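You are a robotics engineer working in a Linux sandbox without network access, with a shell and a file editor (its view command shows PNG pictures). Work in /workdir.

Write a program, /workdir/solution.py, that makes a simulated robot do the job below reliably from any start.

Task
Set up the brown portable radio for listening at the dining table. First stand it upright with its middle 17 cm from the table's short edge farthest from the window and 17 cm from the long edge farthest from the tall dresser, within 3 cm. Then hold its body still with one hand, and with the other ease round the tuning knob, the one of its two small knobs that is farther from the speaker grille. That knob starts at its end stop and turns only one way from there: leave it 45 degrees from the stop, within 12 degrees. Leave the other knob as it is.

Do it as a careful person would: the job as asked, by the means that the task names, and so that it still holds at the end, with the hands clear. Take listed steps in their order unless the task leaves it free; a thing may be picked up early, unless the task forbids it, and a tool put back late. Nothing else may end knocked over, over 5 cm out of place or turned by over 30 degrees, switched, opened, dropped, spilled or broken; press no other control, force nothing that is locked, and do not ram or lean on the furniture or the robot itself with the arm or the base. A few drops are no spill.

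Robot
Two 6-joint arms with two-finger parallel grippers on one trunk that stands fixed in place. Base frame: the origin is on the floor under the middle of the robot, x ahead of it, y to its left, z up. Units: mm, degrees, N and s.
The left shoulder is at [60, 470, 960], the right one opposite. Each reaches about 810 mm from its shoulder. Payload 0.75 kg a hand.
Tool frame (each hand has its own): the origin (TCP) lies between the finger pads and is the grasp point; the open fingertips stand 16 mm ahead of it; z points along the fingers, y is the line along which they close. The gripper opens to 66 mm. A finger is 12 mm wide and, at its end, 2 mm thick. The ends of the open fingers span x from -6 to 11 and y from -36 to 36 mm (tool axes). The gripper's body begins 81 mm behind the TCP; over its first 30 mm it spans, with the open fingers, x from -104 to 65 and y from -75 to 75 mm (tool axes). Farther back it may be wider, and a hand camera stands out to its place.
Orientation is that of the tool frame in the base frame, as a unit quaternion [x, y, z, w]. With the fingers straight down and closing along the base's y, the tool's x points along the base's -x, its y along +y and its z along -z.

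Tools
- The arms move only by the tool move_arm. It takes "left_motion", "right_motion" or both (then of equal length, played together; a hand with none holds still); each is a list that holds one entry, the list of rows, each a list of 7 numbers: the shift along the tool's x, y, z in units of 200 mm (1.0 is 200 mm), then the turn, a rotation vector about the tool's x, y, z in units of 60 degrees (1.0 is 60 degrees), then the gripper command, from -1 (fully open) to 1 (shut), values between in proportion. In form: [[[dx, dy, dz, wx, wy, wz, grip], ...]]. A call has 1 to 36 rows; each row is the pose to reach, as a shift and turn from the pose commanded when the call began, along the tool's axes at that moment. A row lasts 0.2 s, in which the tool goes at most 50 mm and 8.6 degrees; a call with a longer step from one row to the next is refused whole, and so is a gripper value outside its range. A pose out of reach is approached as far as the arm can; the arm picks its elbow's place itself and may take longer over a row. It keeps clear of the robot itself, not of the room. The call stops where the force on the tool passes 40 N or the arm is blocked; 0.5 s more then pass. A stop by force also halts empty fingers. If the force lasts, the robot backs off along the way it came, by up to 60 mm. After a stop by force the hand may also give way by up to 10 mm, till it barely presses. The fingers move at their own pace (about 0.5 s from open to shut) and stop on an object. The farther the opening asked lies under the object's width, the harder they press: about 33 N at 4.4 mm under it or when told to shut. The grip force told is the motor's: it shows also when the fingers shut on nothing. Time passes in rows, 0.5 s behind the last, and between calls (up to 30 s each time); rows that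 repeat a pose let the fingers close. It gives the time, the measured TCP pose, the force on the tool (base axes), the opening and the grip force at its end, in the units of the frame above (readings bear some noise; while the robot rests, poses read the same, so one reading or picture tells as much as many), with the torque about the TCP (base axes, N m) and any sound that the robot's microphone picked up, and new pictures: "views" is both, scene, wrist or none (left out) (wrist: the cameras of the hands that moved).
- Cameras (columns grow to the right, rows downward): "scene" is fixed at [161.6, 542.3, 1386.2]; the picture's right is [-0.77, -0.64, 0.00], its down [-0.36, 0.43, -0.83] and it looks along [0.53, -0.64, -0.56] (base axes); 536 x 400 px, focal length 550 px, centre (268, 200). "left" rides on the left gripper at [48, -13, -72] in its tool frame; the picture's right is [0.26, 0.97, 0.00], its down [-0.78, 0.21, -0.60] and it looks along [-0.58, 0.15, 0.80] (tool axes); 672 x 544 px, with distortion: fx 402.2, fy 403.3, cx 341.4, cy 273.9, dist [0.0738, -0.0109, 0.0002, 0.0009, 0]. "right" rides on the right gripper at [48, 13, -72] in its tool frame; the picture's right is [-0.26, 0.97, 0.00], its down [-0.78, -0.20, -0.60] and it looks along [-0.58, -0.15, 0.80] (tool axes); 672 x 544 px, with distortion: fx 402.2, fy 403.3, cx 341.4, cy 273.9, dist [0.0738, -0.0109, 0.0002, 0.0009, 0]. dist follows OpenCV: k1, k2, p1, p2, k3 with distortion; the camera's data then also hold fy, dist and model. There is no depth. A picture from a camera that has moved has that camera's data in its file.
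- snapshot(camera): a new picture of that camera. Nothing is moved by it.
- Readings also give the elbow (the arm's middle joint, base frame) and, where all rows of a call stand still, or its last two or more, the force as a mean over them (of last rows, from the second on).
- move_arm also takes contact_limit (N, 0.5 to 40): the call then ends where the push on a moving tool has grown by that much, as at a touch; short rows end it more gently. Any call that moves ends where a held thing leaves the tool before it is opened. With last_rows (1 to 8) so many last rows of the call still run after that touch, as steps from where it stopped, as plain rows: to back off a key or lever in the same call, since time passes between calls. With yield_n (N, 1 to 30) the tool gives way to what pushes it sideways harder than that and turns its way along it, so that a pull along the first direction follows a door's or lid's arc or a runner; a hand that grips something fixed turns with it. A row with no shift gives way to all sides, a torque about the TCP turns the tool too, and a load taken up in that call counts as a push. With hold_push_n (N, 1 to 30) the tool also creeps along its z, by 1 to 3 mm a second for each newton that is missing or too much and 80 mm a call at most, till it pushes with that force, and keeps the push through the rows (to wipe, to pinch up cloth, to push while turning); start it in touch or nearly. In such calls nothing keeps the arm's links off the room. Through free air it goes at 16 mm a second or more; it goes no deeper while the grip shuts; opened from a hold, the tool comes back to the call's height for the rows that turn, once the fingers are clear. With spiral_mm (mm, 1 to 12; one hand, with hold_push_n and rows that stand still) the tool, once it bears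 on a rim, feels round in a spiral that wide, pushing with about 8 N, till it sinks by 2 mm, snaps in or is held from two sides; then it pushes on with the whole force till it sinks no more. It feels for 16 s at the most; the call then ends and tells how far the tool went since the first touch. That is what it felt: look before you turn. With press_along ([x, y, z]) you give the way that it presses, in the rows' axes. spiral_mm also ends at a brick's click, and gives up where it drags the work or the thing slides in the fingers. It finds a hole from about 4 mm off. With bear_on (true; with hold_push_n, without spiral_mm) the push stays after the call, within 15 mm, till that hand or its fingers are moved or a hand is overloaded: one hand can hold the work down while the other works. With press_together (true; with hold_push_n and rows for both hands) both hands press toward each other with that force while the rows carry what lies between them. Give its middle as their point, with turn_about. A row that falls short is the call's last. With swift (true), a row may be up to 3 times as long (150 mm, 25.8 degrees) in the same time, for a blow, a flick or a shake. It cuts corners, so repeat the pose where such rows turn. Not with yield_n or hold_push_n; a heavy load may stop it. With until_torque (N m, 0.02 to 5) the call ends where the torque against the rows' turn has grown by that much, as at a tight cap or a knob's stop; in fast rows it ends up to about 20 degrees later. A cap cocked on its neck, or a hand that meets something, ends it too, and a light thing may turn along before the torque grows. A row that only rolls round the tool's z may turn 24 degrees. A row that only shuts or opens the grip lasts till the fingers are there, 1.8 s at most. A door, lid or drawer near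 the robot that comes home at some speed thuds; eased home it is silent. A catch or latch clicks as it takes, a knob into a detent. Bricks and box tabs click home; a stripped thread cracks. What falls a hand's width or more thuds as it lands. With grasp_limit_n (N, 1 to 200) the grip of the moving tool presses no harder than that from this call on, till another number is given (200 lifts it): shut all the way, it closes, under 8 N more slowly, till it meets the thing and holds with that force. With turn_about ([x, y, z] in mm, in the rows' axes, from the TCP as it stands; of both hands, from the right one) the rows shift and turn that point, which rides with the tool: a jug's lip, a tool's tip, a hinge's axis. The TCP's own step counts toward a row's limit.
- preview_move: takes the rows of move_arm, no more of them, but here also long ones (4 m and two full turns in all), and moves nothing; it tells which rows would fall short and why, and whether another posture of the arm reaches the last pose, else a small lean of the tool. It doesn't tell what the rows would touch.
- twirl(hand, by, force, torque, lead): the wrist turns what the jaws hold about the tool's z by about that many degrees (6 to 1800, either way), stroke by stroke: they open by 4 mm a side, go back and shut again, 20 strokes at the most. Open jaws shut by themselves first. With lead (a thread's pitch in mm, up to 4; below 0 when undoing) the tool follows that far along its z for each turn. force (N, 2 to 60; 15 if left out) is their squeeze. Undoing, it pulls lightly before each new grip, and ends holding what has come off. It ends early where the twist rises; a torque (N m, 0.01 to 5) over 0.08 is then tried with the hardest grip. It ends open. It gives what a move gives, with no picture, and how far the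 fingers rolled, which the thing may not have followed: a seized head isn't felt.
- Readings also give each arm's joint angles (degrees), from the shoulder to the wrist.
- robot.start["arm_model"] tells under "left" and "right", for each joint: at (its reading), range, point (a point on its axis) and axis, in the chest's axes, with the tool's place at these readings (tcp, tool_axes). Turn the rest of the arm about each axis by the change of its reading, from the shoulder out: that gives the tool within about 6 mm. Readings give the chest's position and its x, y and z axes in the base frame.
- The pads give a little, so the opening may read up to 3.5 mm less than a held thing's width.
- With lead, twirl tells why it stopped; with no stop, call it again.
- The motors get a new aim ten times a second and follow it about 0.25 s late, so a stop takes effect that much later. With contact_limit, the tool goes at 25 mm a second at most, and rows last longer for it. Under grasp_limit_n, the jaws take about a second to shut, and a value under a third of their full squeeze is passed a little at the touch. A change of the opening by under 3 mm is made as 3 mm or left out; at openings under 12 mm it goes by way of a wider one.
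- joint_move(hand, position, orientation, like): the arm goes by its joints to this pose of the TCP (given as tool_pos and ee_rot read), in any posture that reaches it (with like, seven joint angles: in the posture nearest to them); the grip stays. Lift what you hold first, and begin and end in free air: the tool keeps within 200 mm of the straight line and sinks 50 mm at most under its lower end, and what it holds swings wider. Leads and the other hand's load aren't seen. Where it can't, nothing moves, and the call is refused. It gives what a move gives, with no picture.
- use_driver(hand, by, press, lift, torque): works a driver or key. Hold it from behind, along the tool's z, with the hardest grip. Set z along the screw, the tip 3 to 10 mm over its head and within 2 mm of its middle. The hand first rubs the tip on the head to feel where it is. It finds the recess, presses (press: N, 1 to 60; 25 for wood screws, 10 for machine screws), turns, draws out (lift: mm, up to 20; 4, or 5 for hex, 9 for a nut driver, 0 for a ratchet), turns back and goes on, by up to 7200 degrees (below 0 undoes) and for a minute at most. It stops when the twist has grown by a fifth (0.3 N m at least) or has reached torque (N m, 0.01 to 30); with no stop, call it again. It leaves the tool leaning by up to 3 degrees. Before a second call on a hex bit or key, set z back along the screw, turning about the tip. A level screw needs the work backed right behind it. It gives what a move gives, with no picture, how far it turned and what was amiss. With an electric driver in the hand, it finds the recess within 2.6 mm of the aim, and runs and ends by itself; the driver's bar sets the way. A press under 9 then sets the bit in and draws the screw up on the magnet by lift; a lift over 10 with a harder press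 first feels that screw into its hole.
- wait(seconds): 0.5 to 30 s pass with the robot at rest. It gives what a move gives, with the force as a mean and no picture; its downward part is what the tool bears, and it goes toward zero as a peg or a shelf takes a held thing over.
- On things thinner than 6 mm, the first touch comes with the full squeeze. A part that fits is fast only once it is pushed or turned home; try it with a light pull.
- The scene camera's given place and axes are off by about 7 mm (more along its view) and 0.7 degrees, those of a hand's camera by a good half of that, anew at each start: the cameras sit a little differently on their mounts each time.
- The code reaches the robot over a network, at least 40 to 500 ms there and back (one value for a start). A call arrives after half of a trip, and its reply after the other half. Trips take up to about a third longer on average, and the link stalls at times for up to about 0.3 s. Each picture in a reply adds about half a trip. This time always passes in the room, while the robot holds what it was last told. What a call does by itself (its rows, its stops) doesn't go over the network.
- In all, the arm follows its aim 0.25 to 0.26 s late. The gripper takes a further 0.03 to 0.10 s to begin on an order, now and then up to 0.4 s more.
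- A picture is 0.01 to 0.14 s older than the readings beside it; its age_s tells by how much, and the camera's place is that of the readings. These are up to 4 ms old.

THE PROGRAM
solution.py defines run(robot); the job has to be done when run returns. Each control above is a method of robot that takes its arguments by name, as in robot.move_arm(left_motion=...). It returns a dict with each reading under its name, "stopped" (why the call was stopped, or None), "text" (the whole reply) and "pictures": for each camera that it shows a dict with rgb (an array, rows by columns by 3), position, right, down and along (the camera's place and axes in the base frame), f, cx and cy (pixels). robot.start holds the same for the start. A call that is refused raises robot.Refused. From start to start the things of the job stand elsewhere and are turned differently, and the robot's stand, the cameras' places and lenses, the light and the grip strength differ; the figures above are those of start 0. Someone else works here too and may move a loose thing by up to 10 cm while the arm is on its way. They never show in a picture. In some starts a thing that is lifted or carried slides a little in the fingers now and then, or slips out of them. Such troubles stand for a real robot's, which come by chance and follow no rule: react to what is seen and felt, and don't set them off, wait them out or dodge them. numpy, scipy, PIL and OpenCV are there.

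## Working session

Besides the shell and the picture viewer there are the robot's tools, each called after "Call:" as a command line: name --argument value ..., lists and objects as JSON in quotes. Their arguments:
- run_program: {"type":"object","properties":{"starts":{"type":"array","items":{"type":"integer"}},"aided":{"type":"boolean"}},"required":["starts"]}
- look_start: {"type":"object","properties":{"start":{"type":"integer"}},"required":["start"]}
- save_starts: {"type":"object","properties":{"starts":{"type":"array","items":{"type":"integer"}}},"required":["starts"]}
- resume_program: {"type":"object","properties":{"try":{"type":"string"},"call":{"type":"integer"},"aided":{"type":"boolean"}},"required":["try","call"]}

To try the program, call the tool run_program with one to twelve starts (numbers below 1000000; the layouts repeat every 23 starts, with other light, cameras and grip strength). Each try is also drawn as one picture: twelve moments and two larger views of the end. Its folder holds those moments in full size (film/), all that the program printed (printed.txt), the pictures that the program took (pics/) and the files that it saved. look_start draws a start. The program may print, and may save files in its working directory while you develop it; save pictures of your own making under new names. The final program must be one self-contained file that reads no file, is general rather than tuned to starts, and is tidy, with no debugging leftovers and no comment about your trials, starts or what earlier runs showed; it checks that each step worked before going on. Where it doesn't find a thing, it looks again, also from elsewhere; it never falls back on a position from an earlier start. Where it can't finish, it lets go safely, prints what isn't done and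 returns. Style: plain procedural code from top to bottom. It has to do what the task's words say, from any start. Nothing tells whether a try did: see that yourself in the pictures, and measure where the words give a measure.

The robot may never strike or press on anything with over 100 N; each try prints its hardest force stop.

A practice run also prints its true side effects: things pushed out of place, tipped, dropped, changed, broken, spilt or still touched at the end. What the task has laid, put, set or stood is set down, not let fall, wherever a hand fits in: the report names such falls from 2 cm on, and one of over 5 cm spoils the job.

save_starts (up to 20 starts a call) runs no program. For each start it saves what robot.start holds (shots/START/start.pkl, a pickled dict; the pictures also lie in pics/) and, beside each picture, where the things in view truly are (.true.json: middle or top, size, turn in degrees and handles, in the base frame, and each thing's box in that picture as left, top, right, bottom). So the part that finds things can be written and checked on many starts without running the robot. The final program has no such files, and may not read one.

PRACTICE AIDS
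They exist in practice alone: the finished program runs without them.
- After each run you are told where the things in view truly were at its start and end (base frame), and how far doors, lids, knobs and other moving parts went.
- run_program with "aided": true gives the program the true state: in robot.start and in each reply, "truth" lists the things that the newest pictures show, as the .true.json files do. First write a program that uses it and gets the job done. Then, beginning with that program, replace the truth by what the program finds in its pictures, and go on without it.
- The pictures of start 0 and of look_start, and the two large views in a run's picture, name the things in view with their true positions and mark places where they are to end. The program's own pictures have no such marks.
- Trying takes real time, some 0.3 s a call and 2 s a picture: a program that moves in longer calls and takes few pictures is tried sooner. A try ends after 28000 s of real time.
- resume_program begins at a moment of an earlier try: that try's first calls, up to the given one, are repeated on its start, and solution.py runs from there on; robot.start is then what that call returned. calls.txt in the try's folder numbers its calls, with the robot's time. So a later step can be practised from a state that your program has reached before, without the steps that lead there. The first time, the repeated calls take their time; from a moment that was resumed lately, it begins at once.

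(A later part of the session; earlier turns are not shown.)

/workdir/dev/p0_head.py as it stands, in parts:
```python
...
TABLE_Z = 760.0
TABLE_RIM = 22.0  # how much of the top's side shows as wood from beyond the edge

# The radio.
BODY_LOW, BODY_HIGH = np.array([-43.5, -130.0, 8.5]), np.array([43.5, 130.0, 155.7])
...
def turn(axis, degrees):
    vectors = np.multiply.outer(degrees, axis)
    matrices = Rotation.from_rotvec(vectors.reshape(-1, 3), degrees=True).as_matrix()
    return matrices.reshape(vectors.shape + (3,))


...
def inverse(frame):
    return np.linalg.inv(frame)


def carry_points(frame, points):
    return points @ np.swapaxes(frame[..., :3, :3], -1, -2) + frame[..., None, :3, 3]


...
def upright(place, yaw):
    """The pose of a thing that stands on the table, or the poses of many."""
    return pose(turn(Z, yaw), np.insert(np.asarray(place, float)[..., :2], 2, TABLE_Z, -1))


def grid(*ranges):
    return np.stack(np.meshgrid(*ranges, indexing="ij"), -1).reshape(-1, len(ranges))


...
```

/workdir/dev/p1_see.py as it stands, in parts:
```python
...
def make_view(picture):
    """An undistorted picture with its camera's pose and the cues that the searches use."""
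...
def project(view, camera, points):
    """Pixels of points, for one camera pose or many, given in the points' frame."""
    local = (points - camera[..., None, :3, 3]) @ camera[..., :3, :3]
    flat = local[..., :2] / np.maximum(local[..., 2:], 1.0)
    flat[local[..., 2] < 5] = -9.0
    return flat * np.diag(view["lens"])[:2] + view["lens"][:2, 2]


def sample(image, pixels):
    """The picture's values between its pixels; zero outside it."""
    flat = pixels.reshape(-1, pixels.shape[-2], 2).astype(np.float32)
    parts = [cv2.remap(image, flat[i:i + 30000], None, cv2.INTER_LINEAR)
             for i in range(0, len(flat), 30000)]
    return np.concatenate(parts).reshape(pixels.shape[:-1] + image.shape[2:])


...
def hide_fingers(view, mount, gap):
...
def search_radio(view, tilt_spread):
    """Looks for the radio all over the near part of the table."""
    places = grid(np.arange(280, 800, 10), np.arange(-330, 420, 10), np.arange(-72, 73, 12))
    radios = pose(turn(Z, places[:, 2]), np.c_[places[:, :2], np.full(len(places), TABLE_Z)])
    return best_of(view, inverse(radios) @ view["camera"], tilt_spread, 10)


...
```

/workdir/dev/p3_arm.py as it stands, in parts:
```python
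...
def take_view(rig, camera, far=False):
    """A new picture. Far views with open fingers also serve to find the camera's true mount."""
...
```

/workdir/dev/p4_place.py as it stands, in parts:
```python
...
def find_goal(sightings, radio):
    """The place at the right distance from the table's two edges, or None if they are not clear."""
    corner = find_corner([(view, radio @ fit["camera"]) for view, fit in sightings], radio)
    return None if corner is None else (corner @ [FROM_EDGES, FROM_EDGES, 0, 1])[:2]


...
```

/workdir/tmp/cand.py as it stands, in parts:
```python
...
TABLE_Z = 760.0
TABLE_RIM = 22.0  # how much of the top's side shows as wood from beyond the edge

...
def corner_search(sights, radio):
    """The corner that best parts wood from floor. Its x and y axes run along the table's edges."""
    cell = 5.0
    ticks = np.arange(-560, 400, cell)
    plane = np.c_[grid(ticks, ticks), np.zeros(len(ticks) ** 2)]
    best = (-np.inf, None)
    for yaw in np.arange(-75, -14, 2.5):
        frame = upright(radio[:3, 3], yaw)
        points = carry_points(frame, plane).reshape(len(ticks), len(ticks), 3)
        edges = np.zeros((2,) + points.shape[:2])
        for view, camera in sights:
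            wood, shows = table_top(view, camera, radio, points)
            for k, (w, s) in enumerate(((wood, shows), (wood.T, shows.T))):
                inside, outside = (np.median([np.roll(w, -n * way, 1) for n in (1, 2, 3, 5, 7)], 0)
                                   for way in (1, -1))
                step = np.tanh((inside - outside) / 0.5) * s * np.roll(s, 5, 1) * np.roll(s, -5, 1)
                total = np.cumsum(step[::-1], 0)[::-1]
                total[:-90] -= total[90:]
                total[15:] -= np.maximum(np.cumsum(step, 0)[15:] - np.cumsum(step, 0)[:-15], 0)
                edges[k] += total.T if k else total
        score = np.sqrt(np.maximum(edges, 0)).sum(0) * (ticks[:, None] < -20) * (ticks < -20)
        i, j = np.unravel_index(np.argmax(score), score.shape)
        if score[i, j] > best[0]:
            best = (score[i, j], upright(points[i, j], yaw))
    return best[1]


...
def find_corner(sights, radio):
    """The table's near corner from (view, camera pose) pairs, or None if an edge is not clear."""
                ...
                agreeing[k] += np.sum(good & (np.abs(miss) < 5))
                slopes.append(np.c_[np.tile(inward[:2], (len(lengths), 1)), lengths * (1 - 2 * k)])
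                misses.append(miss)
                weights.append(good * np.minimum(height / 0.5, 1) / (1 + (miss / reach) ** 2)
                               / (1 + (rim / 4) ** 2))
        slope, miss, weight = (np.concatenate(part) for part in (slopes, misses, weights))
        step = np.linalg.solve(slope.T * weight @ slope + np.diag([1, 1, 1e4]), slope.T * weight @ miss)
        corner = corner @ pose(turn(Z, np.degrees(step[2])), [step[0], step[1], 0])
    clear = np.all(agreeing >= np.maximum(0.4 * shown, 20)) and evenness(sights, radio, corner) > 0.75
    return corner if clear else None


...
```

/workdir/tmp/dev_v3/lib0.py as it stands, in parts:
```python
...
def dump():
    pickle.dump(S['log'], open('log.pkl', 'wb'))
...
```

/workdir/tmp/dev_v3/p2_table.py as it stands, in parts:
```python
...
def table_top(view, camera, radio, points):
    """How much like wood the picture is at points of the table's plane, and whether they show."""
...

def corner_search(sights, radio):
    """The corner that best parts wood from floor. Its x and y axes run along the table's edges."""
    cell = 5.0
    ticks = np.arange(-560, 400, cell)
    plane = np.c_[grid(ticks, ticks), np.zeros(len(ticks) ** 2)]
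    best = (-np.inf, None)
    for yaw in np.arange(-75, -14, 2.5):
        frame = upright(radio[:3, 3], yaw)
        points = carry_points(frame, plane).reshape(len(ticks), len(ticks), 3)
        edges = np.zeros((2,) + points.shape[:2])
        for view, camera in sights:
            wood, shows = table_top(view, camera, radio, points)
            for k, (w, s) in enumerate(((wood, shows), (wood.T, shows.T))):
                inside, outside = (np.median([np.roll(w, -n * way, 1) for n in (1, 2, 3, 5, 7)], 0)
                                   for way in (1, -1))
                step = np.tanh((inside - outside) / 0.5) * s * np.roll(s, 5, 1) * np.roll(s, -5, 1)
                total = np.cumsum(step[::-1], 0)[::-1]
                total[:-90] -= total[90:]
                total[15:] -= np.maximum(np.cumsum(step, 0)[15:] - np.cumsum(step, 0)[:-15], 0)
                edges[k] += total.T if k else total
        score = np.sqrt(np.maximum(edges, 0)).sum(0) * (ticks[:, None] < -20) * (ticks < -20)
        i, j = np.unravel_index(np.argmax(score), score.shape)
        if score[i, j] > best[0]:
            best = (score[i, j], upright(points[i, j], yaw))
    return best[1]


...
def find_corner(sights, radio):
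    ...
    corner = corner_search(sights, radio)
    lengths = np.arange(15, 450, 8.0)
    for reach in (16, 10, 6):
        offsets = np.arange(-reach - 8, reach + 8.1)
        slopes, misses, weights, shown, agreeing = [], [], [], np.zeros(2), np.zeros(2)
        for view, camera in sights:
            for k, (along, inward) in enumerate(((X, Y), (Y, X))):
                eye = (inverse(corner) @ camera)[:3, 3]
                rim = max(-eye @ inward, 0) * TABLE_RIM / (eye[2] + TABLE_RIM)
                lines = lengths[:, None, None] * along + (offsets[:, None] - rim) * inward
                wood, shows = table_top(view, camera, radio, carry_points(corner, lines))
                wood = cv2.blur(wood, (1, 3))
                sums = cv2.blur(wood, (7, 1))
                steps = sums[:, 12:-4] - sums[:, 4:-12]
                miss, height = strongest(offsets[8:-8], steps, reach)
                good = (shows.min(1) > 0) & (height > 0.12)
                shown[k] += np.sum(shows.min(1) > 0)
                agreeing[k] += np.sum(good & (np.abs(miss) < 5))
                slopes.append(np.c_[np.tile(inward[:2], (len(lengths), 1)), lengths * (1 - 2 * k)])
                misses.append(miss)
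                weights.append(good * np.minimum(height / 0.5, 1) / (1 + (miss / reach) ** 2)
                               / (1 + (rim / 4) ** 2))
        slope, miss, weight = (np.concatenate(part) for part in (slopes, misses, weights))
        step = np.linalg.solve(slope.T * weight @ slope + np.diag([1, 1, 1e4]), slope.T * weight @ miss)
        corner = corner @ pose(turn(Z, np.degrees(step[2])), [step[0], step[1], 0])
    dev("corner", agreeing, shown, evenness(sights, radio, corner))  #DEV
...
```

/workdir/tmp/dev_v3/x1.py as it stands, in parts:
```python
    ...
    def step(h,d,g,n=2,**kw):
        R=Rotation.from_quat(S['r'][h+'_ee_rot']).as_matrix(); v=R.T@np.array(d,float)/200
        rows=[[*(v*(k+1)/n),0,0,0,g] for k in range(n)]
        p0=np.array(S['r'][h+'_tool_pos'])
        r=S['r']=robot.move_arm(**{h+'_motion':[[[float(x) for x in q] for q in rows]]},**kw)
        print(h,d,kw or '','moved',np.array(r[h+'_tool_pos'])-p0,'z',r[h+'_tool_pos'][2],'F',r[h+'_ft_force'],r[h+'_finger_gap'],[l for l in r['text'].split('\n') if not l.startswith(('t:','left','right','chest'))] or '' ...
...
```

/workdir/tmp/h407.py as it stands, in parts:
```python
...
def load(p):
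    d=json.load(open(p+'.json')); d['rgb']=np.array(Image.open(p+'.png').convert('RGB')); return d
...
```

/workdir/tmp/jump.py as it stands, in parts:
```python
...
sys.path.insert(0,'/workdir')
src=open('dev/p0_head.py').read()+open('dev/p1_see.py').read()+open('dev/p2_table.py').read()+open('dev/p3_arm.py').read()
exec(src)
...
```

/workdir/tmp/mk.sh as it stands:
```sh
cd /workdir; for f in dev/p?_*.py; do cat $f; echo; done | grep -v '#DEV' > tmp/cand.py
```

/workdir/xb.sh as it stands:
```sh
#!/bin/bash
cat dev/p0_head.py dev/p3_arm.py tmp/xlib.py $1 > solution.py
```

```bash
cd /workdir && cat tmp/surv.py tmp/surv5.py; ls -la tmp/surv | head; ls -la tmp/surveys.pkl; ls runs | sed 's/_.*//' | uniq -c | tr '\n' ' '; ls runs/*/log.pkl | wc -l; nproc; free -g; df -h . | tail -1
```

```text
import sys,os,re
sys.path.insert(0,'tmp')
exec(open('tmp/ev.py').read())
def dev(*a): pass
exec(open('dev/p4_place.py').read())
from multiprocessing import Pool
GOAL={0:(488,106),1:(453,71),6:(453,0),9:(523,0),11:(488,35),12:(453,-71),13:(453,-70),15:(453,-141),17:(523,142)}
for k in (3,8,16,18,20): GOAL[k]=GOAL[0]
for k in (2,4,5,7,10,14,19,21,22): GOAL[k]=GOAL[1]
def one(d):
    out='tmp/surv/'+os.path.basename(d)+'.pkl'
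    if os.path.exists(out): return
    cv2.setNumThreads(1)
    log=pickle.load(open(d+'/log.pkl','rb'))
    keep=[i for i,e in enumerate(log) if e['tag']=='search']
    V=views_of([e for i,e in enumerate(log) if i in (1,2) or any(k-2<=i<=k for k in keep)])[2:]
    res=[]
    for j in range(0,len(V),3):
        views={v['cam']:v for v in V[j:j+3]}
        fits={c:search_radio(v,1.0 if c=='scene' else 3.5) for c,v in views.items()}
        for v in views.values():
            for k in ('cues',): v.pop(k)
            v['light']=v['light'].astype(np.float16); v['brown']=v['brown'].astype(np.float16)
        res.append(dict(views=views,fits=fits,call=log[keep[j//3]]['call'],truth=log[keep[j//3]]['truth'],goal=GOAL[int(d.split('start')[1])%23],name=os.path.basename(d)))
    pickle.dump(res,open(out,'wb'))
if __name__=='__main__':
    os.makedirs('tmp/surv',exist_ok=True)
    Pool(int(os.cpu_count())).map(one,sys.argv[1:],1)
import pickle,numpy as np
np.set_printoptions(precision=2,suppress=True,linewidth=200)
R=pickle.load(open('tmp/R.pkl','rb'))
for sub in ('slr','lr','sl','sr','l','r','s'):
    A=np.array([r[3:] for r in R if r[2]==sub]); g=(A[:,0]<25)&(A[:,1]>=15)
    print(sub,len(A),g.sum(),'min',A[g,1:4].min(0),'p5',np.percentile(A[g,1:4],5,0),'p50',np.percentile(A[g,1:4],50,0),'err',np.percentile(A[g,0],[50,90,100]))
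for r in R:
    if r[3]>18 and r[4]>=15: print(r[:3],np.array(r[3:]))
total 864964
drwxr-xr-x 2 agent agent     4096 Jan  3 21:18 .
drwxr-xr-x 4 agent agent     4096 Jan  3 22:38 ..
-rw-r--r-- 1 agent agent 36902589 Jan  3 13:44 014_start10.pkl
-rw-r--r-- 1 agent agent 36901502 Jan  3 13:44 014_start17.pkl
-rw-r--r-- 1 agent agent 36900580 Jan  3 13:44 015_start11.pkl
-rw-r--r-- 1 agent agent 36901887 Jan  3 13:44 015_start13.pkl
-rw-r--r-- 1 agent agent 36901472 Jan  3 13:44 015_start14.pkl
-rw-r--r-- 1 agent agent 36901812 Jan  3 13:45 015_start19.pkl
-rw-r--r-- 1 agent agent 36901219 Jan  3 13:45 015_start2.pkl
-rw-r--r-- 1 agent agent 42410 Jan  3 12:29 tmp/surveys.pkl
      1 003       6 004       2 005       1 006       1 007       1 008       1 009       1 010       1 011       1 012       2 013       8 014      12 015       6 016      12 017      12 018      12 019      12 020       1 021       1 022       1 023       1 024      12 025      12 026      12 027       2 028       1 029       1 030       1 031       1 032      12 033       1 034       1 035       1 036       1 037       1 038       1 039      12 040       1 041       1 042       1 043      12 044 71
2
               total        used        free      shared  buff/cache   available
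Mem:               3           0           3           0           0           3
Swap:              0           0           0
/dev/vda        252G  6.2G   75G   8% /
```

```bash
cd /workdir && bash tmp/mk.sh && cat > tmp/cor0.py <<'E'
# extract every look (3 search pictures with fits) from the logs
import sys, glob, pickle, os, numpy as np
GOAL={0:(488,106),1:(453,71),6:(453,0),9:(523,0),11:(488,35),12:(453,-71),13:(453,-70),15:(453,-141),17:(523,142)}
for k in (3,8,16,18,20): GOAL[k]=GOAL[0]
for k in (2,4,5,7,10,14,19,21,22): GOAL[k]=GOAL[1]
os.makedirs('tmp/cor',exist_ok=True)
for f in sorted(glob.glob('runs/*/log.pkl')):
    name=f.split('/')[1]; out='tmp/cor/'+name+'.pkl'
    if os.path.exists(out): continue
    try: L=[e for e in pickle.load(open(f,'rb')) if e.get('tag')=='search' or e.get('tag')=='snapshot']
    except Exception as x: print(name,x); continue
    looks=[]
    for i,e in enumerate(L):
        if e['tag']=='search' and 'right' in e['pictures'] and i>=2 and 'left' in L[i-1]['pictures'] and 'scene' in L[i-2]['pictures'] and 'radio' in e['truth']:
            looks.append(dict(call=e['call'],pics={c:L[i-2+k]['pictures'][c] for k,c in enumerate(('scene','left','right'))},r={k:v for k,v in e['r'].items() if k!='truth'},truth=e['truth']['radio'],goal=GOAL[int(name.split('start')[1])%23],name=name))
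    first=[dict(pic=e['pictures'],r={k:v for k,v in e['r'].items() if k!='truth'}) for e in L[:2]]
    if looks: pickle.dump(dict(looks=looks,first=first),open(out,'wb'))
    print(name,len(looks),end='; ')
E
python3 tmp/cor0.py; du -sh tmp/cor
```

```text
003_start0 0; 004_start1 0; 004_start15 0; 004_start16 0; 004_start22 0; 004_start4 0; 004_start8 0; 005_start2 4; 009_start3 1; 012_start0 1; 013_start4 2; 014_start0 5; 014_start10 3; 014_start17 3; 015_start11 3; 015_start13 3; 015_start14 3; 015_start19 3; 015_start2 3; 015_start3 3; 015_start7 3; 015_start8 3; 015_start9 4; 016_start18 3; 016_start20 3; 016_start21 3; 016_start22 3; 016_start4 3; 016_start8 3; 017_start101 3; 017_start102 3; 017_start104 3; 017_start105 3; 017_start108 3; 017_start109 3; 017_start110 3; 017_start111 3; 018_start117 3; 018_start118 3; 018_start120 3; 018_start122 3; 018_start128 3; 018_start132 3; 025_start58 3; 025_start63 3; 028_start308 3; 032_start313 0; 040_start402 4; 040_start403 4; 040_start406 9; 040_start407 3; 040_start408 3; 040_start412 3; 040_start413 3; 040_start414 4; 040_start415 3; 040_start416 6; 040_start417 3; 040_start418 3; 044_start402 3; 044_start406 14; 044_start407 3; 044_start414 3; 044_start416 3; 044_start419 3; 044_start420 4; 044_start421 3; 044_start422 3; 044_start423 3; 044_start424 4; 044_start429 20; 756M	tmp/cor
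```

```bash
cd /workdir && cat > tmp/cor1.py <<'E'
import sys, glob, pickle, os, numpy as np, cv2
sys.path.insert(0,'tmp'); import cand as S
from multiprocessing import Pool
class R:
    def snapshot(self,camera): return {'pictures':self.p}
def one(f):
    cv2.setNumThreads(1)
    D=pickle.load(open(f,'rb'))
    if 'fits' in D['looks'][0]: return
    rob=R(); rig={'robot':rob,'mounts':{},'errors':dict.fromkeys(S.HANDS,S.NO_ERROR)}
    for e in D['first']:
        for c in e['pic']:
            if c in S.HANDS: rob.p=e['pic']; rig['now']=e['r']; S.take_view(rig,c,True)
    for l in D['looks']:
        rob.p=l['pics']; rig['now']=l['r']; l['fits']={}; l['cams']={}
        for c in l['pics']:
            v=S.take_view(rig,c,True); l['fits'][c]=S.search_radio(v,1.0 if c=='scene' else 3.5); l['cams'][c]=(v['camera'],v.get('mount'))
    pickle.dump(D,open(f,'wb'))
if __name__=='__main__': Pool(2).map(one,sorted(glob.glob('tmp/cor/*.pkl'))[::-1],1)
E
export OMP_NUM_THREADS=1 OPENBLAS_NUM_THREADS=1; time python3 tmp/cor1.py
```

```text
real	2m30.630s
user	4m47.110s
sys	0m4.850s
```

```bash
cd /workdir && cat > tmp/corlib.py <<'E'
import sys, glob, pickle, os, numpy as np, cv2
sys.path.insert(0,'tmp'); import cand as S
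from PIL import Image
np.set_printoptions(precision=1, suppress=True, linewidth=200)
def views_of(l):
    V={}
    for c,p in l['pics'].items():
        v=S.make_view(p); v['camera'],v['mount']=l['cams'][c]; v['pic']=p
        if c!='scene': S.hide_fingers(v,v['mount'],l['r'][c+'_finger_gap'])
        V[c]=v
    return V
def truth_of(l): return S.upright(l['truth']['centre'],l['truth']['yaw']+90)
def true_corner(l): return S.upright(np.array(l['goal'])-[240.4,0],-45)
def draw(v,cam,corners):
    p=v['pic']; im=cv2.undistort(np.ascontiguousarray(p['rgb'][...,:3]),v['lens'],np.array(p.get('dist',np.zeros(5)),float)).copy()
    for c,col in zip(corners,((0,255,0),(255,0,255))):
        if c is None: continue
        L=np.arange(0,450,16.)[:,None]
        for q in S.project(v,cam,S.carry_points(c,np.vstack([L*S.X,L*S.Y]))): cv2.circle(im,tuple(int(round(x)) for x in q.clip(-999,9999)),2,col,-1)
    return cv2.resize(im,(672,544))
E
cat > tmp/cor2.py <<'E'
from corlib import *
D=pickle.load(open('tmp/cor/%s.pkl'%sys.argv[1],'rb')); rows=[]
for l in D['looks']:
    if str(l['call']) in sys.argv[2:]:
        V=views_of(l); F={c:f for c,f in l['fits'].items() if f['sure']}; radio=truth_of(l)
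        use=S.HANDS if set(S.HANDS)<=set(F) else F
        c=S.find_corner([(V[k],radio@F[k]['camera']) for k in use],radio)
        rows.append(np.hstack([draw(V[k],radio@l['fits'][k]['camera'],[true_corner(l),c]) for k in V]))
Image.fromarray(np.vstack(rows)).save('tmp/a.png')
E
python3 tmp/cor2.py 044_start429 127 165
```

```text
(no output)
```

View /workdir/tmp/a.png

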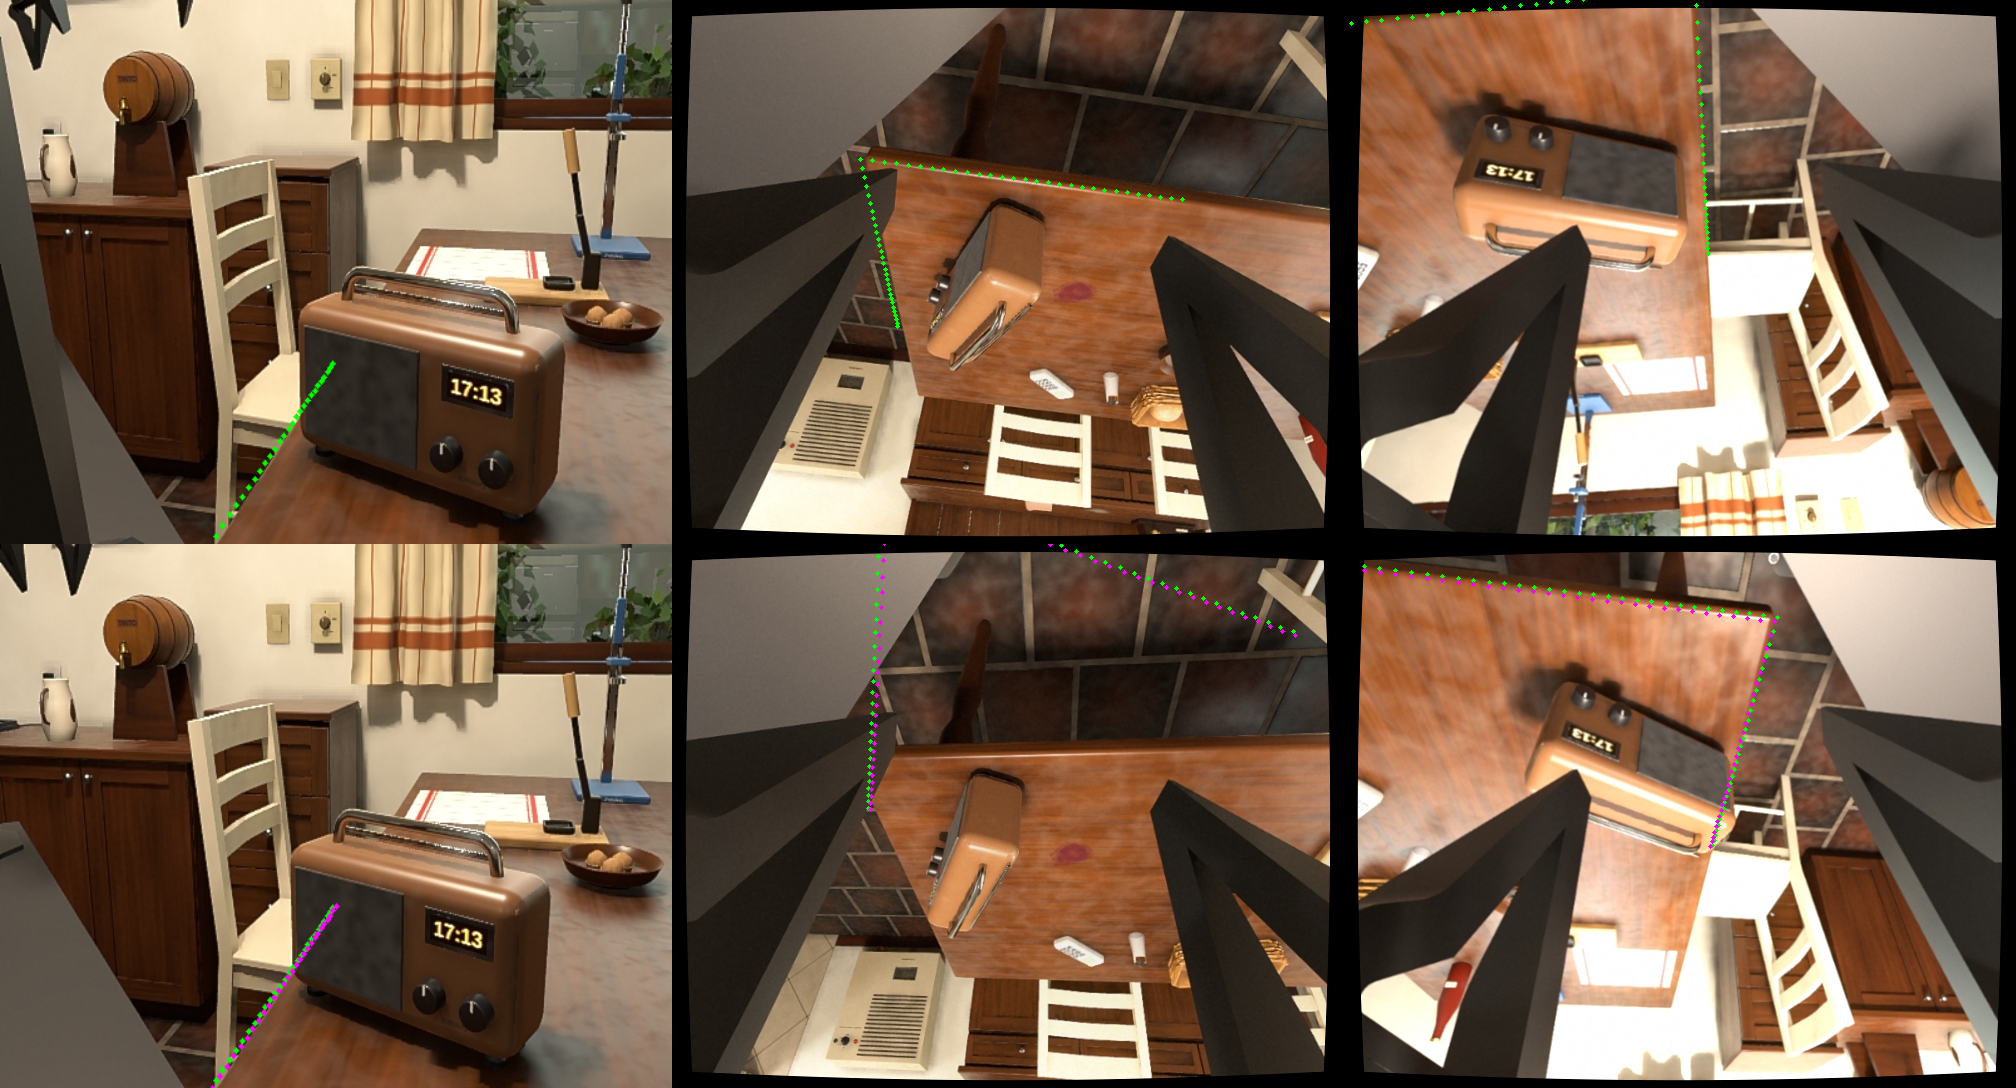

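```bash
cd /workdir && cat > tmp/cor3.py <<'E'
from corlib import *
from multiprocessing import Pool
def one(f):
    cv2.setNumThreads(1)
    D=pickle.load(open(f,'rb')); out=[]; last=-9; sg=[]
    for l in D['looks']:
        V=views_of(l); F={c:f for c,f in l['fits'].items() if f['sure']}; radio=truth_of(l)
        if l['truth']['tilt']>3 or not set(F)&set(S.HANDS): continue
        if l['call']-last>4: sg=[]; n=0
        last=l['call']; n+=1
        use=S.HANDS if set(S.HANDS)<=set(F) else F
        if len(sys.argv)>2: use=F
        sg=sg[-4:]+[(V[k],F[k]) for k in use]
        g=S.find_goal(sg,radio)
        out.append((l['name'],l['call'],n,''.join(k[0] for k in use),np.full(2,np.nan) if g is None else S.turn(S.Z,45)[:2,:2]@(g-l['goal']),np.linalg.norm(radio[:2,3]-l['goal'])))
    return out
if __name__=='__main__':
    R=sum(Pool(2).map(one,sorted(glob.glob('tmp/cor/*.pkl'))[4:],1),[]); pickle.dump(R,open('tmp/cor_%s.pkl'%sys.argv[1],'wb'))
    E=np.array([r[4] for r in R]); d=np.linalg.norm(E,axis=1); near=np.array([r[5]<30 for r in R])
    print(len(R),'none',np.isnan(d).sum(),'mean',np.nanmean(E,0),'std',np.nanstd(E,0),'pct',np.nanpercentile(d,[50,90,97,100]),'near',np.nanpercentile(d[near],[50,90,97,100]))
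    for r,x in zip(R,d):
        if not x<11: print(*r[:5],round(r[5]))
E
export OMP_NUM_THREADS=1 OPENBLAS_NUM_THREADS=1; time python3 tmp/cor3.py old
```

```text
222 none 26 mean [-0.5  2.3] std [3.  1.9] pct [ 3.   4.9  6.1 25.8] near [ 3.3  5.1  6.2 25.8]
014_start0 51 1 r [nan nan] 10
014_start0 102 1 r [nan nan] 12
040_start402 49 1 r [nan nan] 8
040_start406 109 1 sr [nan nan] 5
040_start406 113 2 sr [nan nan] 5
040_start406 161 1 sr [nan nan] 5
040_start406 165 2 sr [nan nan] 5
040_start416 80 1 r [nan nan] 17
044_start406 88 1 sr [nan nan] 14
044_start406 92 2 sr [nan nan] 14
044_start406 118 1 sr [nan nan] 20
044_start406 122 2 sr [nan nan] 20
044_start406 155 1 sr [nan nan] 9
044_start406 159 2 sr [nan nan] 9
044_start406 206 1 sr [nan nan] 10
044_start406 210 2 sr [nan nan] 10
044_start429 87 1 sr [nan nan] 11
044_start429 91 2 sr [nan nan] 11
044_start429 127 1 lr [nan nan] 15
044_start429 157 1 lr [nan nan] 25
044_start429 161 2 lr [nan nan] 25
044_start429 196 1 lr [-24.1   6.6] 18
044_start429 227 1 lr [-25.    6.3] 18
044_start429 258 1 lr [nan nan] 26
044_start429 262 2 lr [nan nan] 26
044_start429 299 1 sr [nan nan] 9
044_start429 347 1 sr [nan nan] 9
044_start429 351 2 sr [nan nan] 9
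real	1m18.564s
user	2m17.568s
sys	0m1.381s
```

```bash
cd /workdir && python3 - <<'E'
p='dev/p2_table.py'; s=open(p).read()
s=s.replace('''def corner_search(sights, radio):''','''def rim_width(beyond, height):
    """By how much the table's side seems to widen its top, seen from so far beyond the edge."""
    return np.maximum(beyond, 0) * TABLE_RIM / (height + TABLE_RIM)


def corner_search(sights, radio):''')
s=s.replace('''            wood, shows = table_top(view, camera, radio, points)
            for k, (w, s) in enumerate(((wood, shows), (wood.T, shows.T))):
''','''            wood, shows = table_top(view, camera, radio, points)
            eye = (inverse(frame) @ camera)[:3, 3]
            for k, (w, s) in enumerate(((wood, shows), (wood.T, shows.T))):
''')
s=s.replace('''                total = np.cumsum(step[::-1], 0)[::-1]
''','''                step *= rim_width(ticks - eye[1 - k], eye[2]) < WIDEST_RIM
                total = np.cumsum(step[::-1], 0)[::-1]
''')
s=s.replace('''                rim = max(-eye @ inward, 0) * TABLE_RIM / (eye[2] + TABLE_RIM)
''','''                rim = rim_width(-eye @ inward, eye[2])
''')
s=s.replace('''                good = (shows.min(1) > 0) & (height > 0.12)
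                shown[k] += np.sum(shows.min(1) > 0)
''','''                usable = (shows.min(1) > 0) & (rim < WIDEST_RIM)
                good = usable & (height > 0.12)
                shown[k] += np.sum(usable)
''')
open(p,'w').write(s)
p='dev/p0_head.py'; s=open(p).read()
s=s.replace('''from beyond the edge
''','''from beyond the edge
WIDEST_RIM = 9.0  # a view that shows more of that side does not tell where the edge is
''')
open(p,'w').write(s)
E
bash tmp/mk.sh; export OMP_NUM_THREADS=1 OPENBLAS_NUM_THREADS=1; python3 tmp/cor3.py new
```

```text
222 none 121 mean [-1.2  2.1] std [6.8 2.6] pct [ 3.1  6.5 25.4 43.4] near [ 3.5 16.6 25.9 43.4]
014_start0 51 1 r [nan nan] 10
014_start0 102 1 r [nan nan] 12
014_start10 53 1 lr [nan nan] 3
014_start10 97 1 lr [nan nan] 2
014_start17 46 1 lr [nan nan] 6
014_start17 89 1 lr [nan nan] 6
015_start11 47 1 lr [nan nan] 10
015_start11 97 1 lr [nan nan] 9
015_start13 44 1 lr [nan nan] 12
015_start13 90 1 lr [nan nan] 11
015_start14 48 1 lr [nan nan] 10
015_start14 92 1 lr [nan nan] 11
015_start19 7 1 lr [nan nan] 69
015_start2 53 1 lr [nan nan] 16
015_start2 101 1 lr [nan nan] 16
015_start3 7 1 lr [nan nan] 77
015_start3 42 1 lr [nan nan] 7
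015_start3 88 1 lr [nan nan] 6
015_start7 45 1 lr [nan nan] 6
015_start7 94 1 lr [nan nan] 7
015_start8 50 1 lr [nan nan] 8
015_start8 101 1 lr [nan nan] 8
015_start9 7 1 lr [nan nan] 67
015_start9 31 1 lr [nan nan] 61
016_start18 7 1 sr [nan nan] 137
016_start18 48 1 lr [nan nan] 3
016_start18 95 1 lr [nan nan] 3
016_start20 45 1 lr [nan nan] 9
016_start20 90 1 lr [nan nan] 9
016_start21 45 1 lr [nan nan] 3
016_start21 91 1 lr [nan nan] 4
016_start22 46 1 lr [nan nan] 5
016_start22 91 1 lr [-43.3   2.9] 5
016_start4 43 1 lr [nan nan] 2
016_start4 88 1 lr [nan nan] 2
016_start8 46 1 lr [nan nan] 9
016_start8 95 1 lr [nan nan] 9
017_start101 7 1 lr [nan nan] 67
017_start101 43 1 lr [nan nan] 6
017_start102 52 1 lr [nan nan] 10
017_start102 99 1 lr [nan nan] 9
017_start105 47 1 lr [nan nan] 13
017_start108 52 1 lr [nan nan] 6
017_start108 98 1 lr [nan nan] 5
017_start110 52 1 lr [nan nan] 7
017_start110 98 1 lr [nan nan] 7
017_start111 7 1 lr [nan nan] 69
017_start111 41 1 lr [nan nan] 10
017_start111 91 1 lr [nan nan] 10
018_start117 52 1 lr [nan nan] 15
018_start117 97 1 lr [nan nan] 16
018_start118 7 1 lr [nan nan] 78
018_start118 44 1 lr [nan nan] 6
018_start118 91 1 lr [nan nan] 6
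018_start120 7 1 lr [nan nan] 107
018_start120 46 1 lr [nan nan] 13
018_start120 94 1 lr [nan nan] 12
018_start122 45 1 lr [nan nan] 5
018_start122 93 1 lr [nan nan] 5
018_start128 7 1 lr [  0.3 -12.4] 130
018_start128 47 1 lr [nan nan] 14
018_start128 94 1 lr [nan nan] 14
028_start308 7 1 lr [nan nan] 67
028_start308 43 1 lr [nan nan] 7
028_start308 90 1 lr [nan nan] 7
040_start402 49 1 r [nan nan] 8
040_start403 115 1 lr [nan nan] 7
040_start406 109 1 sr [nan nan] 5
040_start406 113 2 sr [nan nan] 5
040_start406 161 1 sr [nan nan] 5
040_start406 165 2 sr [nan nan] 5
040_start407 7 1 sr [nan nan] 161
040_start407 50 1 lr [nan nan] 7
040_start407 95 1 lr [nan nan] 6
040_start412 47 1 lr [nan nan] 7
040_start412 89 1 lr [nan nan] 7
040_start413 47 1 lr [nan nan] 1
040_start413 90 1 lr [nan nan] 1
040_start414 79 1 lr [nan nan] 3
040_start414 122 1 lr [nan nan] 3
040_start416 80 1 r [nan nan] 17
040_start416 84 2 lr [14. -4.] 17
040_start416 119 1 lr [nan nan] 5
040_start416 163 1 lr [nan nan] 5
040_start417 7 1 lr [nan nan] 77
040_start417 44 1 lr [nan nan] 7
040_start417 86 1 lr [nan nan] 6
040_start418 90 1 lr [nan nan] 9
044_start402 49 1 r [nan nan] 4
044_start406 88 1 sr [nan nan] 14
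044_start406 92 2 sr [nan nan] 14
044_start406 118 1 sr [nan nan] 20
044_start406 122 2 sr [nan nan] 20
044_start406 155 1 sr [nan nan] 9
044_start406 159 2 sr [nan nan] 9
044_start406 206 1 sr [nan nan] 10
044_start406 210 2 sr [nan nan] 10
044_start407 7 1 sr [nan nan] 161
044_start407 50 1 lr [nan nan] 4
044_start407 92 1 lr [nan nan] 4
044_start414 50 1 lr [nan nan] 9
044_start414 94 1 lr [nan nan] 9
044_start416 52 1 lr [nan nan] 10
044_start416 94 1 lr [nan nan] 10
044_start419 45 1 lr [nan nan] 9
044_start419 89 1 lr [nan nan] 9
044_start421 45 1 lr [nan nan] 3
044_start421 90 1 lr [nan nan] 3
044_start422 7 1 lr [nan nan] 136
044_start422 47 1 lr [nan nan] 1
044_start422 104 1 lr [nan nan] 1
044_start423 7 1 lr [nan nan] 67
044_start423 88 1 lr [nan nan] 6
044_start424 7 1 sr [nan nan] 206
044_start424 53 1 lr [nan nan] 11
044_start424 84 1 lr [nan nan] 7
044_start424 127 1 lr [nan nan] 8
044_start429 87 1 sr [nan nan] 11
044_start429 91 2 sr [nan nan] 11
044_start429 127 1 lr [-24.    8.3] 15
044_start429 157 1 lr [nan nan] 25
044_start429 161 2 lr [-25.1   6.2] 25
044_start429 196 1 lr [-24.1   6.4] 18
044_start429 227 1 lr [-25.    6.4] 18
044_start429 258 1 lr [nan nan] 26
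044_start429 299 1 sr [nan nan] 9
044_start429 347 1 sr [nan nan] 9
044_start429 351 2 sr [nan nan] 9
```

```bash
cd /workdir && cp tmp/dev_v3/p2_table.py dev/p2_table.py && sed -i '/^WIDEST_RIM/d' dev/p0_head.py && bash tmp/mk.sh && cat > tmp/cor4.py <<'E'
from corlib import *
rows=[]
for a in sys.argv[1:]:
  name,call=a.split(':')
  for l in pickle.load(open('tmp/cor/%s.pkl'%name,'rb'))['looks']:
    if str(l['call'])==call:
        V=views_of(l); radio=truth_of(l); C=true_corner(l); t=np.arange(-100,450,1.25); row=[]
        P=S.carry_points(C,S.grid(t,t,[0])).reshape(len(t),len(t),3)
        print(a,'coarse',(S.inverse(C)@S.corner_search([(V[k],radio@l['fits'][k]['camera']) for k in S.HANDS],radio))[:2,[0,3]].ravel())
        for k in S.HANDS:
            cam=radio@l['fits'][k]['camera']; print(k,'eye',(S.inverse(C)@cam)[:3,3])
            w,s=S.table_top(V[k],cam,radio,P); p=V[k]['pic']
            im=cv2.undistort(np.ascontiguousarray(p['rgb'][...,:3]),V[k]['lens'],np.array(p['dist']))
            a_=S.sample(im,S.project(V[k],cam,P.reshape(-1,3)).reshape(len(t),len(t),2)); b=np.dstack([np.clip((w-3.3)*80,0,255)*s]*3).astype(np.uint8)
            for i in (a_,b): i[80,80::6]=i[80::6,80]=(0,255,0); row.append(i)
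        rows.append(np.hstack(row))
Image.fromarray(np.vstack(rows)).save('tmp/a.png')
E
python3 tmp/cor4.py 044_start429:227 044_start421:45 016_start22:91
```

```text
044_start429:227 coarse [  1.  -26.3   0.    9.1]
left eye [-371.1  202.   449.7]
right eye [   9.9 -171.7  448.9]
044_start421:45 coarse [  1.    5.7   0.  -10.1]
left eye [-204.8   52.7  443.3]
right eye [ 155.4 -319.9  450.1]
016_start22:91 coarse [ 1.   0.7  0.  -5.1]
left eye [-224.3   59.4  443.5]
right eye [ 179.1 -318.6  445.7]
```

View /workdir/tmp/a.png

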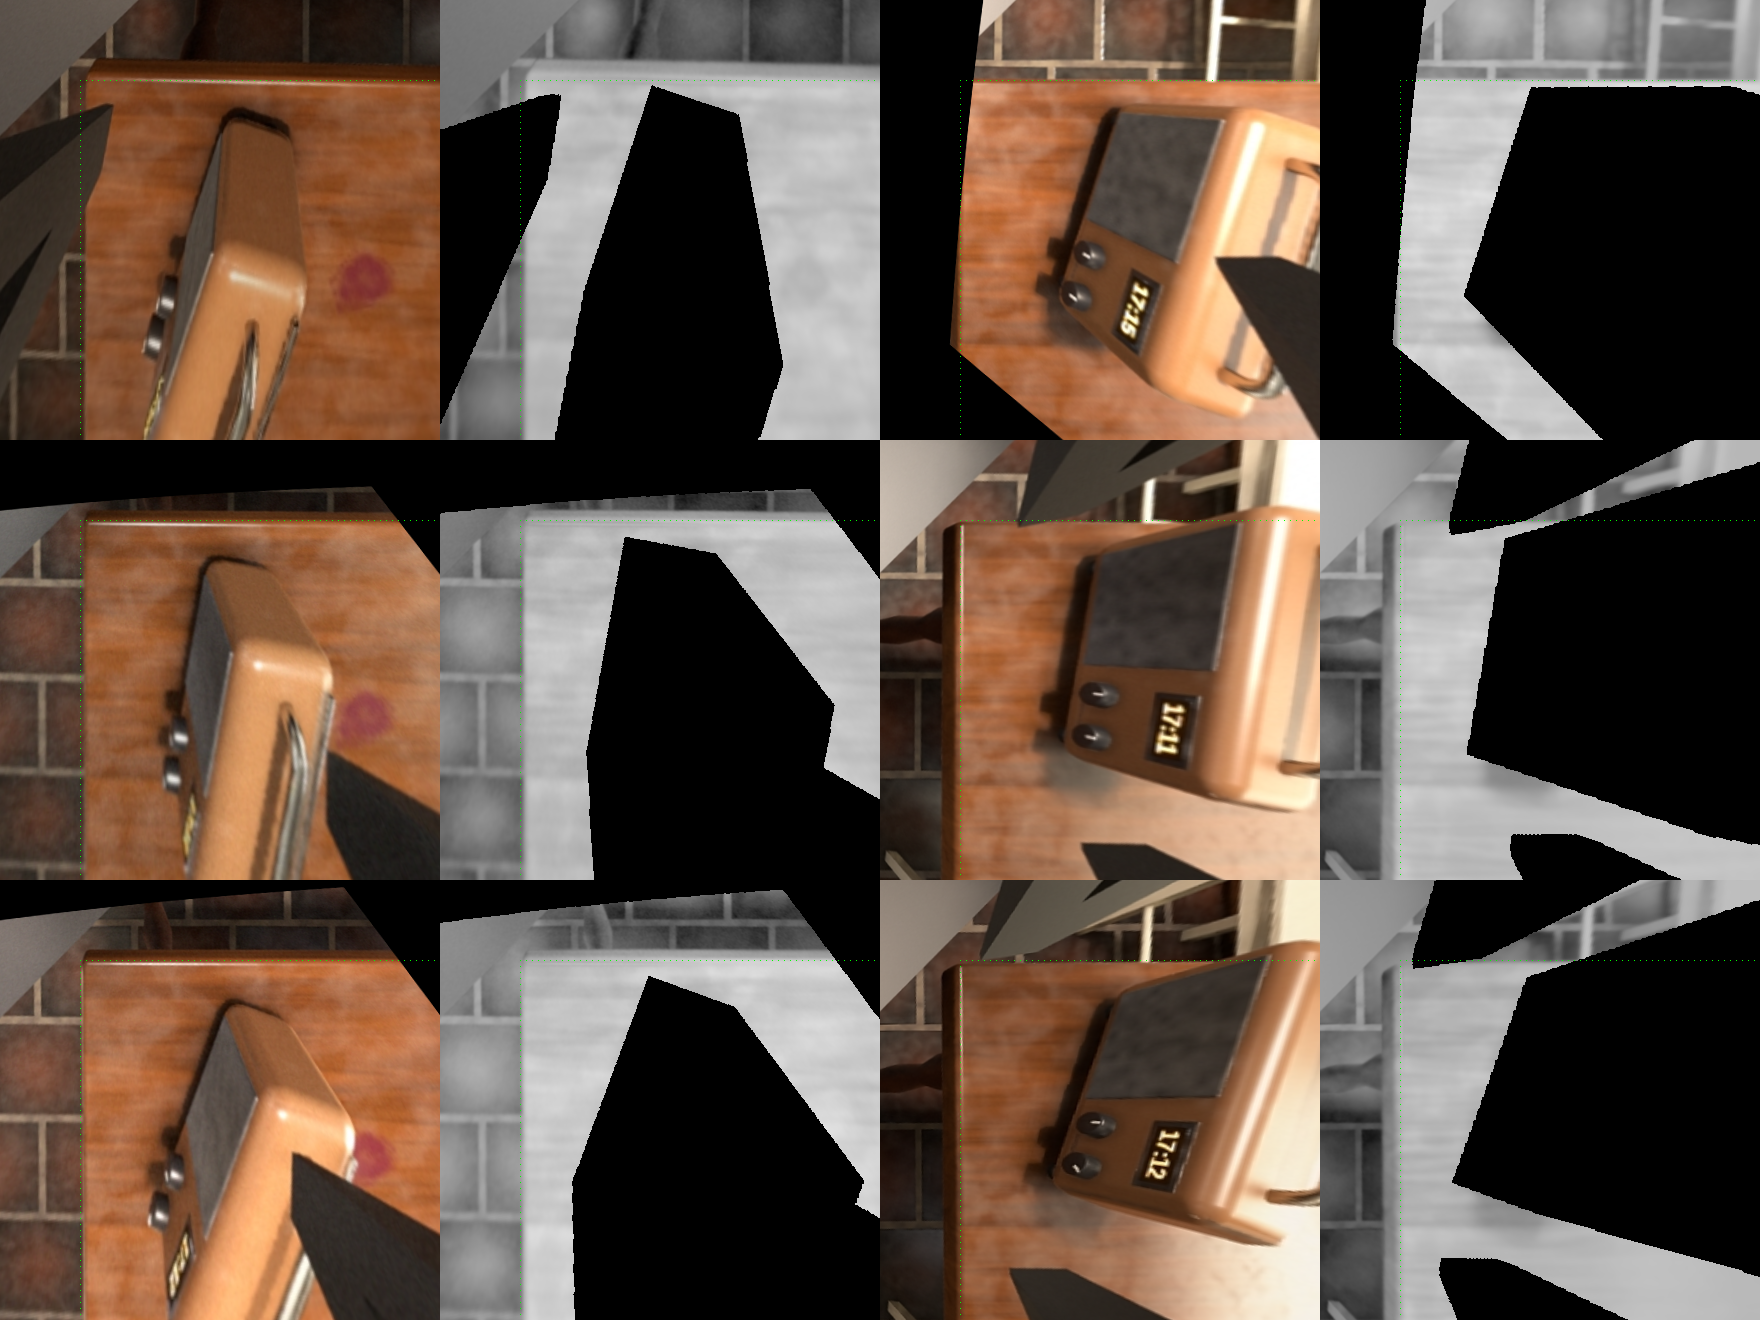

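```bash
cd /workdir && python3 - <<'E'
p='dev/p2_table.py'; s=open(p).read()
s=s.replace('''def corner_search(sights, radio):''','''def rim_width(beyond, height):
    """By how much the table's side seems to widen its top, seen from so far beyond the edge."""
    return np.maximum(beyond, 0) * TABLE_RIM / (height + TABLE_RIM)


def corner_search(sights, radio):''')
s=s.replace('''        points = carry_points(frame, plane).reshape(len(ticks), len(ticks), 3)
        edges = np.zeros((2,) + points.shape[:2])
        for view, camera in sights:
''','''        edges = np.zeros((2, len(ticks), len(ticks)))
        for view, camera in sights:
            eye = (inverse(frame) @ camera)[:3, 3]
            plane = grid(*(ticks - rim_width(ticks - eye[:2, None], eye[2])), [0])
            points = carry_points(frame, plane).reshape(len(ticks), len(ticks), 3)
''')
s=s.replace('''    cell = 5.0
    ticks = np.arange(-560, 400, cell)
    plane = np.c_[grid(ticks, ticks), np.zeros(len(ticks) ** 2)]
''','''    ticks = np.arange(-560, 400, 5.0)
''')
s=s.replace('upright(points[i, j], yaw))','upright(frame @ [ticks[i], ticks[j], 0, 1], yaw))')
s=s.replace('''                rim = max(-eye @ inward, 0) * TABLE_RIM / (eye[2] + TABLE_RIM)
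''','''                rim = rim_width(-eye @ inward, eye[2])
''')
open(p,'w').write(s)
E
bash tmp/mk.sh; export OMP_NUM_THREADS=1 OPENBLAS_NUM_THREADS=1; python3 tmp/cor3.py new; sed -i 's/^TABLE_RIM = 22.0/TABLE_RIM = 26.0/' tmp/cand.py;  python3 tmp/cor3.py new26 | head -1
```

```text
222 none 21 mean [-0.2  2.6] std [1.6 2.1] pct [ 3.2  5.3  6.9 10.2] near [ 3.6  5.6  7.  10.2]
014_start0 51 1 r [nan nan] 10
014_start0 102 1 r [nan nan] 12
040_start402 49 1 r [nan nan] 8
040_start406 109 1 sr [nan nan] 5
040_start406 113 2 sr [nan nan] 5
040_start406 161 1 sr [nan nan] 5
040_start406 165 2 sr [nan nan] 5
040_start416 80 1 r [nan nan] 17
044_start406 88 1 sr [nan nan] 14
044_start406 92 2 sr [nan nan] 14
044_start406 118 1 sr [nan nan] 20
044_start406 122 2 sr [nan nan] 20
044_start406 155 1 sr [nan nan] 9
044_start406 159 2 sr [nan nan] 9
044_start406 206 1 sr [nan nan] 10
044_start406 210 2 sr [nan nan] 10
044_start429 87 1 sr [nan nan] 11
044_start429 91 2 sr [nan nan] 11
044_start429 299 1 sr [nan nan] 9
044_start429 347 1 sr [nan nan] 9
044_start429 351 2 sr [nan nan] 9
222 none 21 mean [0.3 2.7] std [1.4 2.2] pct [ 3.1  5.7  7.1 12.5] near [ 3.5  6.   7.2 12.5]
```

```bash
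cd /workdir && export OMP_NUM_THREADS=1 OPENBLAS_NUM_THREADS=1; for t in 0.5 0.6; do bash tmp/mk.sh; sed -i "s/np.maximum(0.4 \* shown, 20)/np.maximum($t * shown, 20)/" tmp/cand.py;  python3 tmp/cor3.py t$t | grep -vE " (r|sr) "; done; bash tmp/mk.sh
```

```text
222 none 25 mean [-0.2  2.7] std [1.6 2.1] pct [ 3.2  5.3  6.9 10.2] near [ 3.6  5.6  7.  10.2]
017_start109 7 1 lr [nan nan] 114
018_start132 7 1 lr [nan nan] 114
025_start63 7 1 lr [nan nan] 114
222 none 49 mean [-0.2  2.9] std [1.7 2.1] pct [ 3.4  5.5  7.  10.2] near [ 3.9  6.   7.2 10.2]
014_start17 7 1 lr [nan nan] 114
014_start17 46 1 lr [nan nan] 6
016_start20 90 1 lr [nan nan] 9
017_start109 7 1 lr [nan nan] 114
017_start109 48 1 lr [nan nan] 5
017_start109 94 1 lr [nan nan] 6
018_start118 44 1 lr [nan nan] 6
018_start118 91 1 lr [nan nan] 6
018_start132 7 1 lr [nan nan] 114
018_start132 46 1 lr [nan nan] 10
018_start132 91 1 lr [nan nan] 11
025_start63 7 1 lr [nan nan] 114
025_start63 44 1 lr [nan nan] 6
040_start408 7 1 lr [nan nan] 114
040_start408 47 1 lr [nan nan] 8
040_start408 99 1 lr [nan nan] 8
040_start414 79 1 lr [nan nan] 3
040_start414 122 1 lr [nan nan] 3
044_start414 50 1 lr [nan nan] 9
044_start414 94 1 lr [nan nan] 9
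044_start422 47 1 lr [nan nan] 1
044_start422 104 1 lr [nan nan] 1
```

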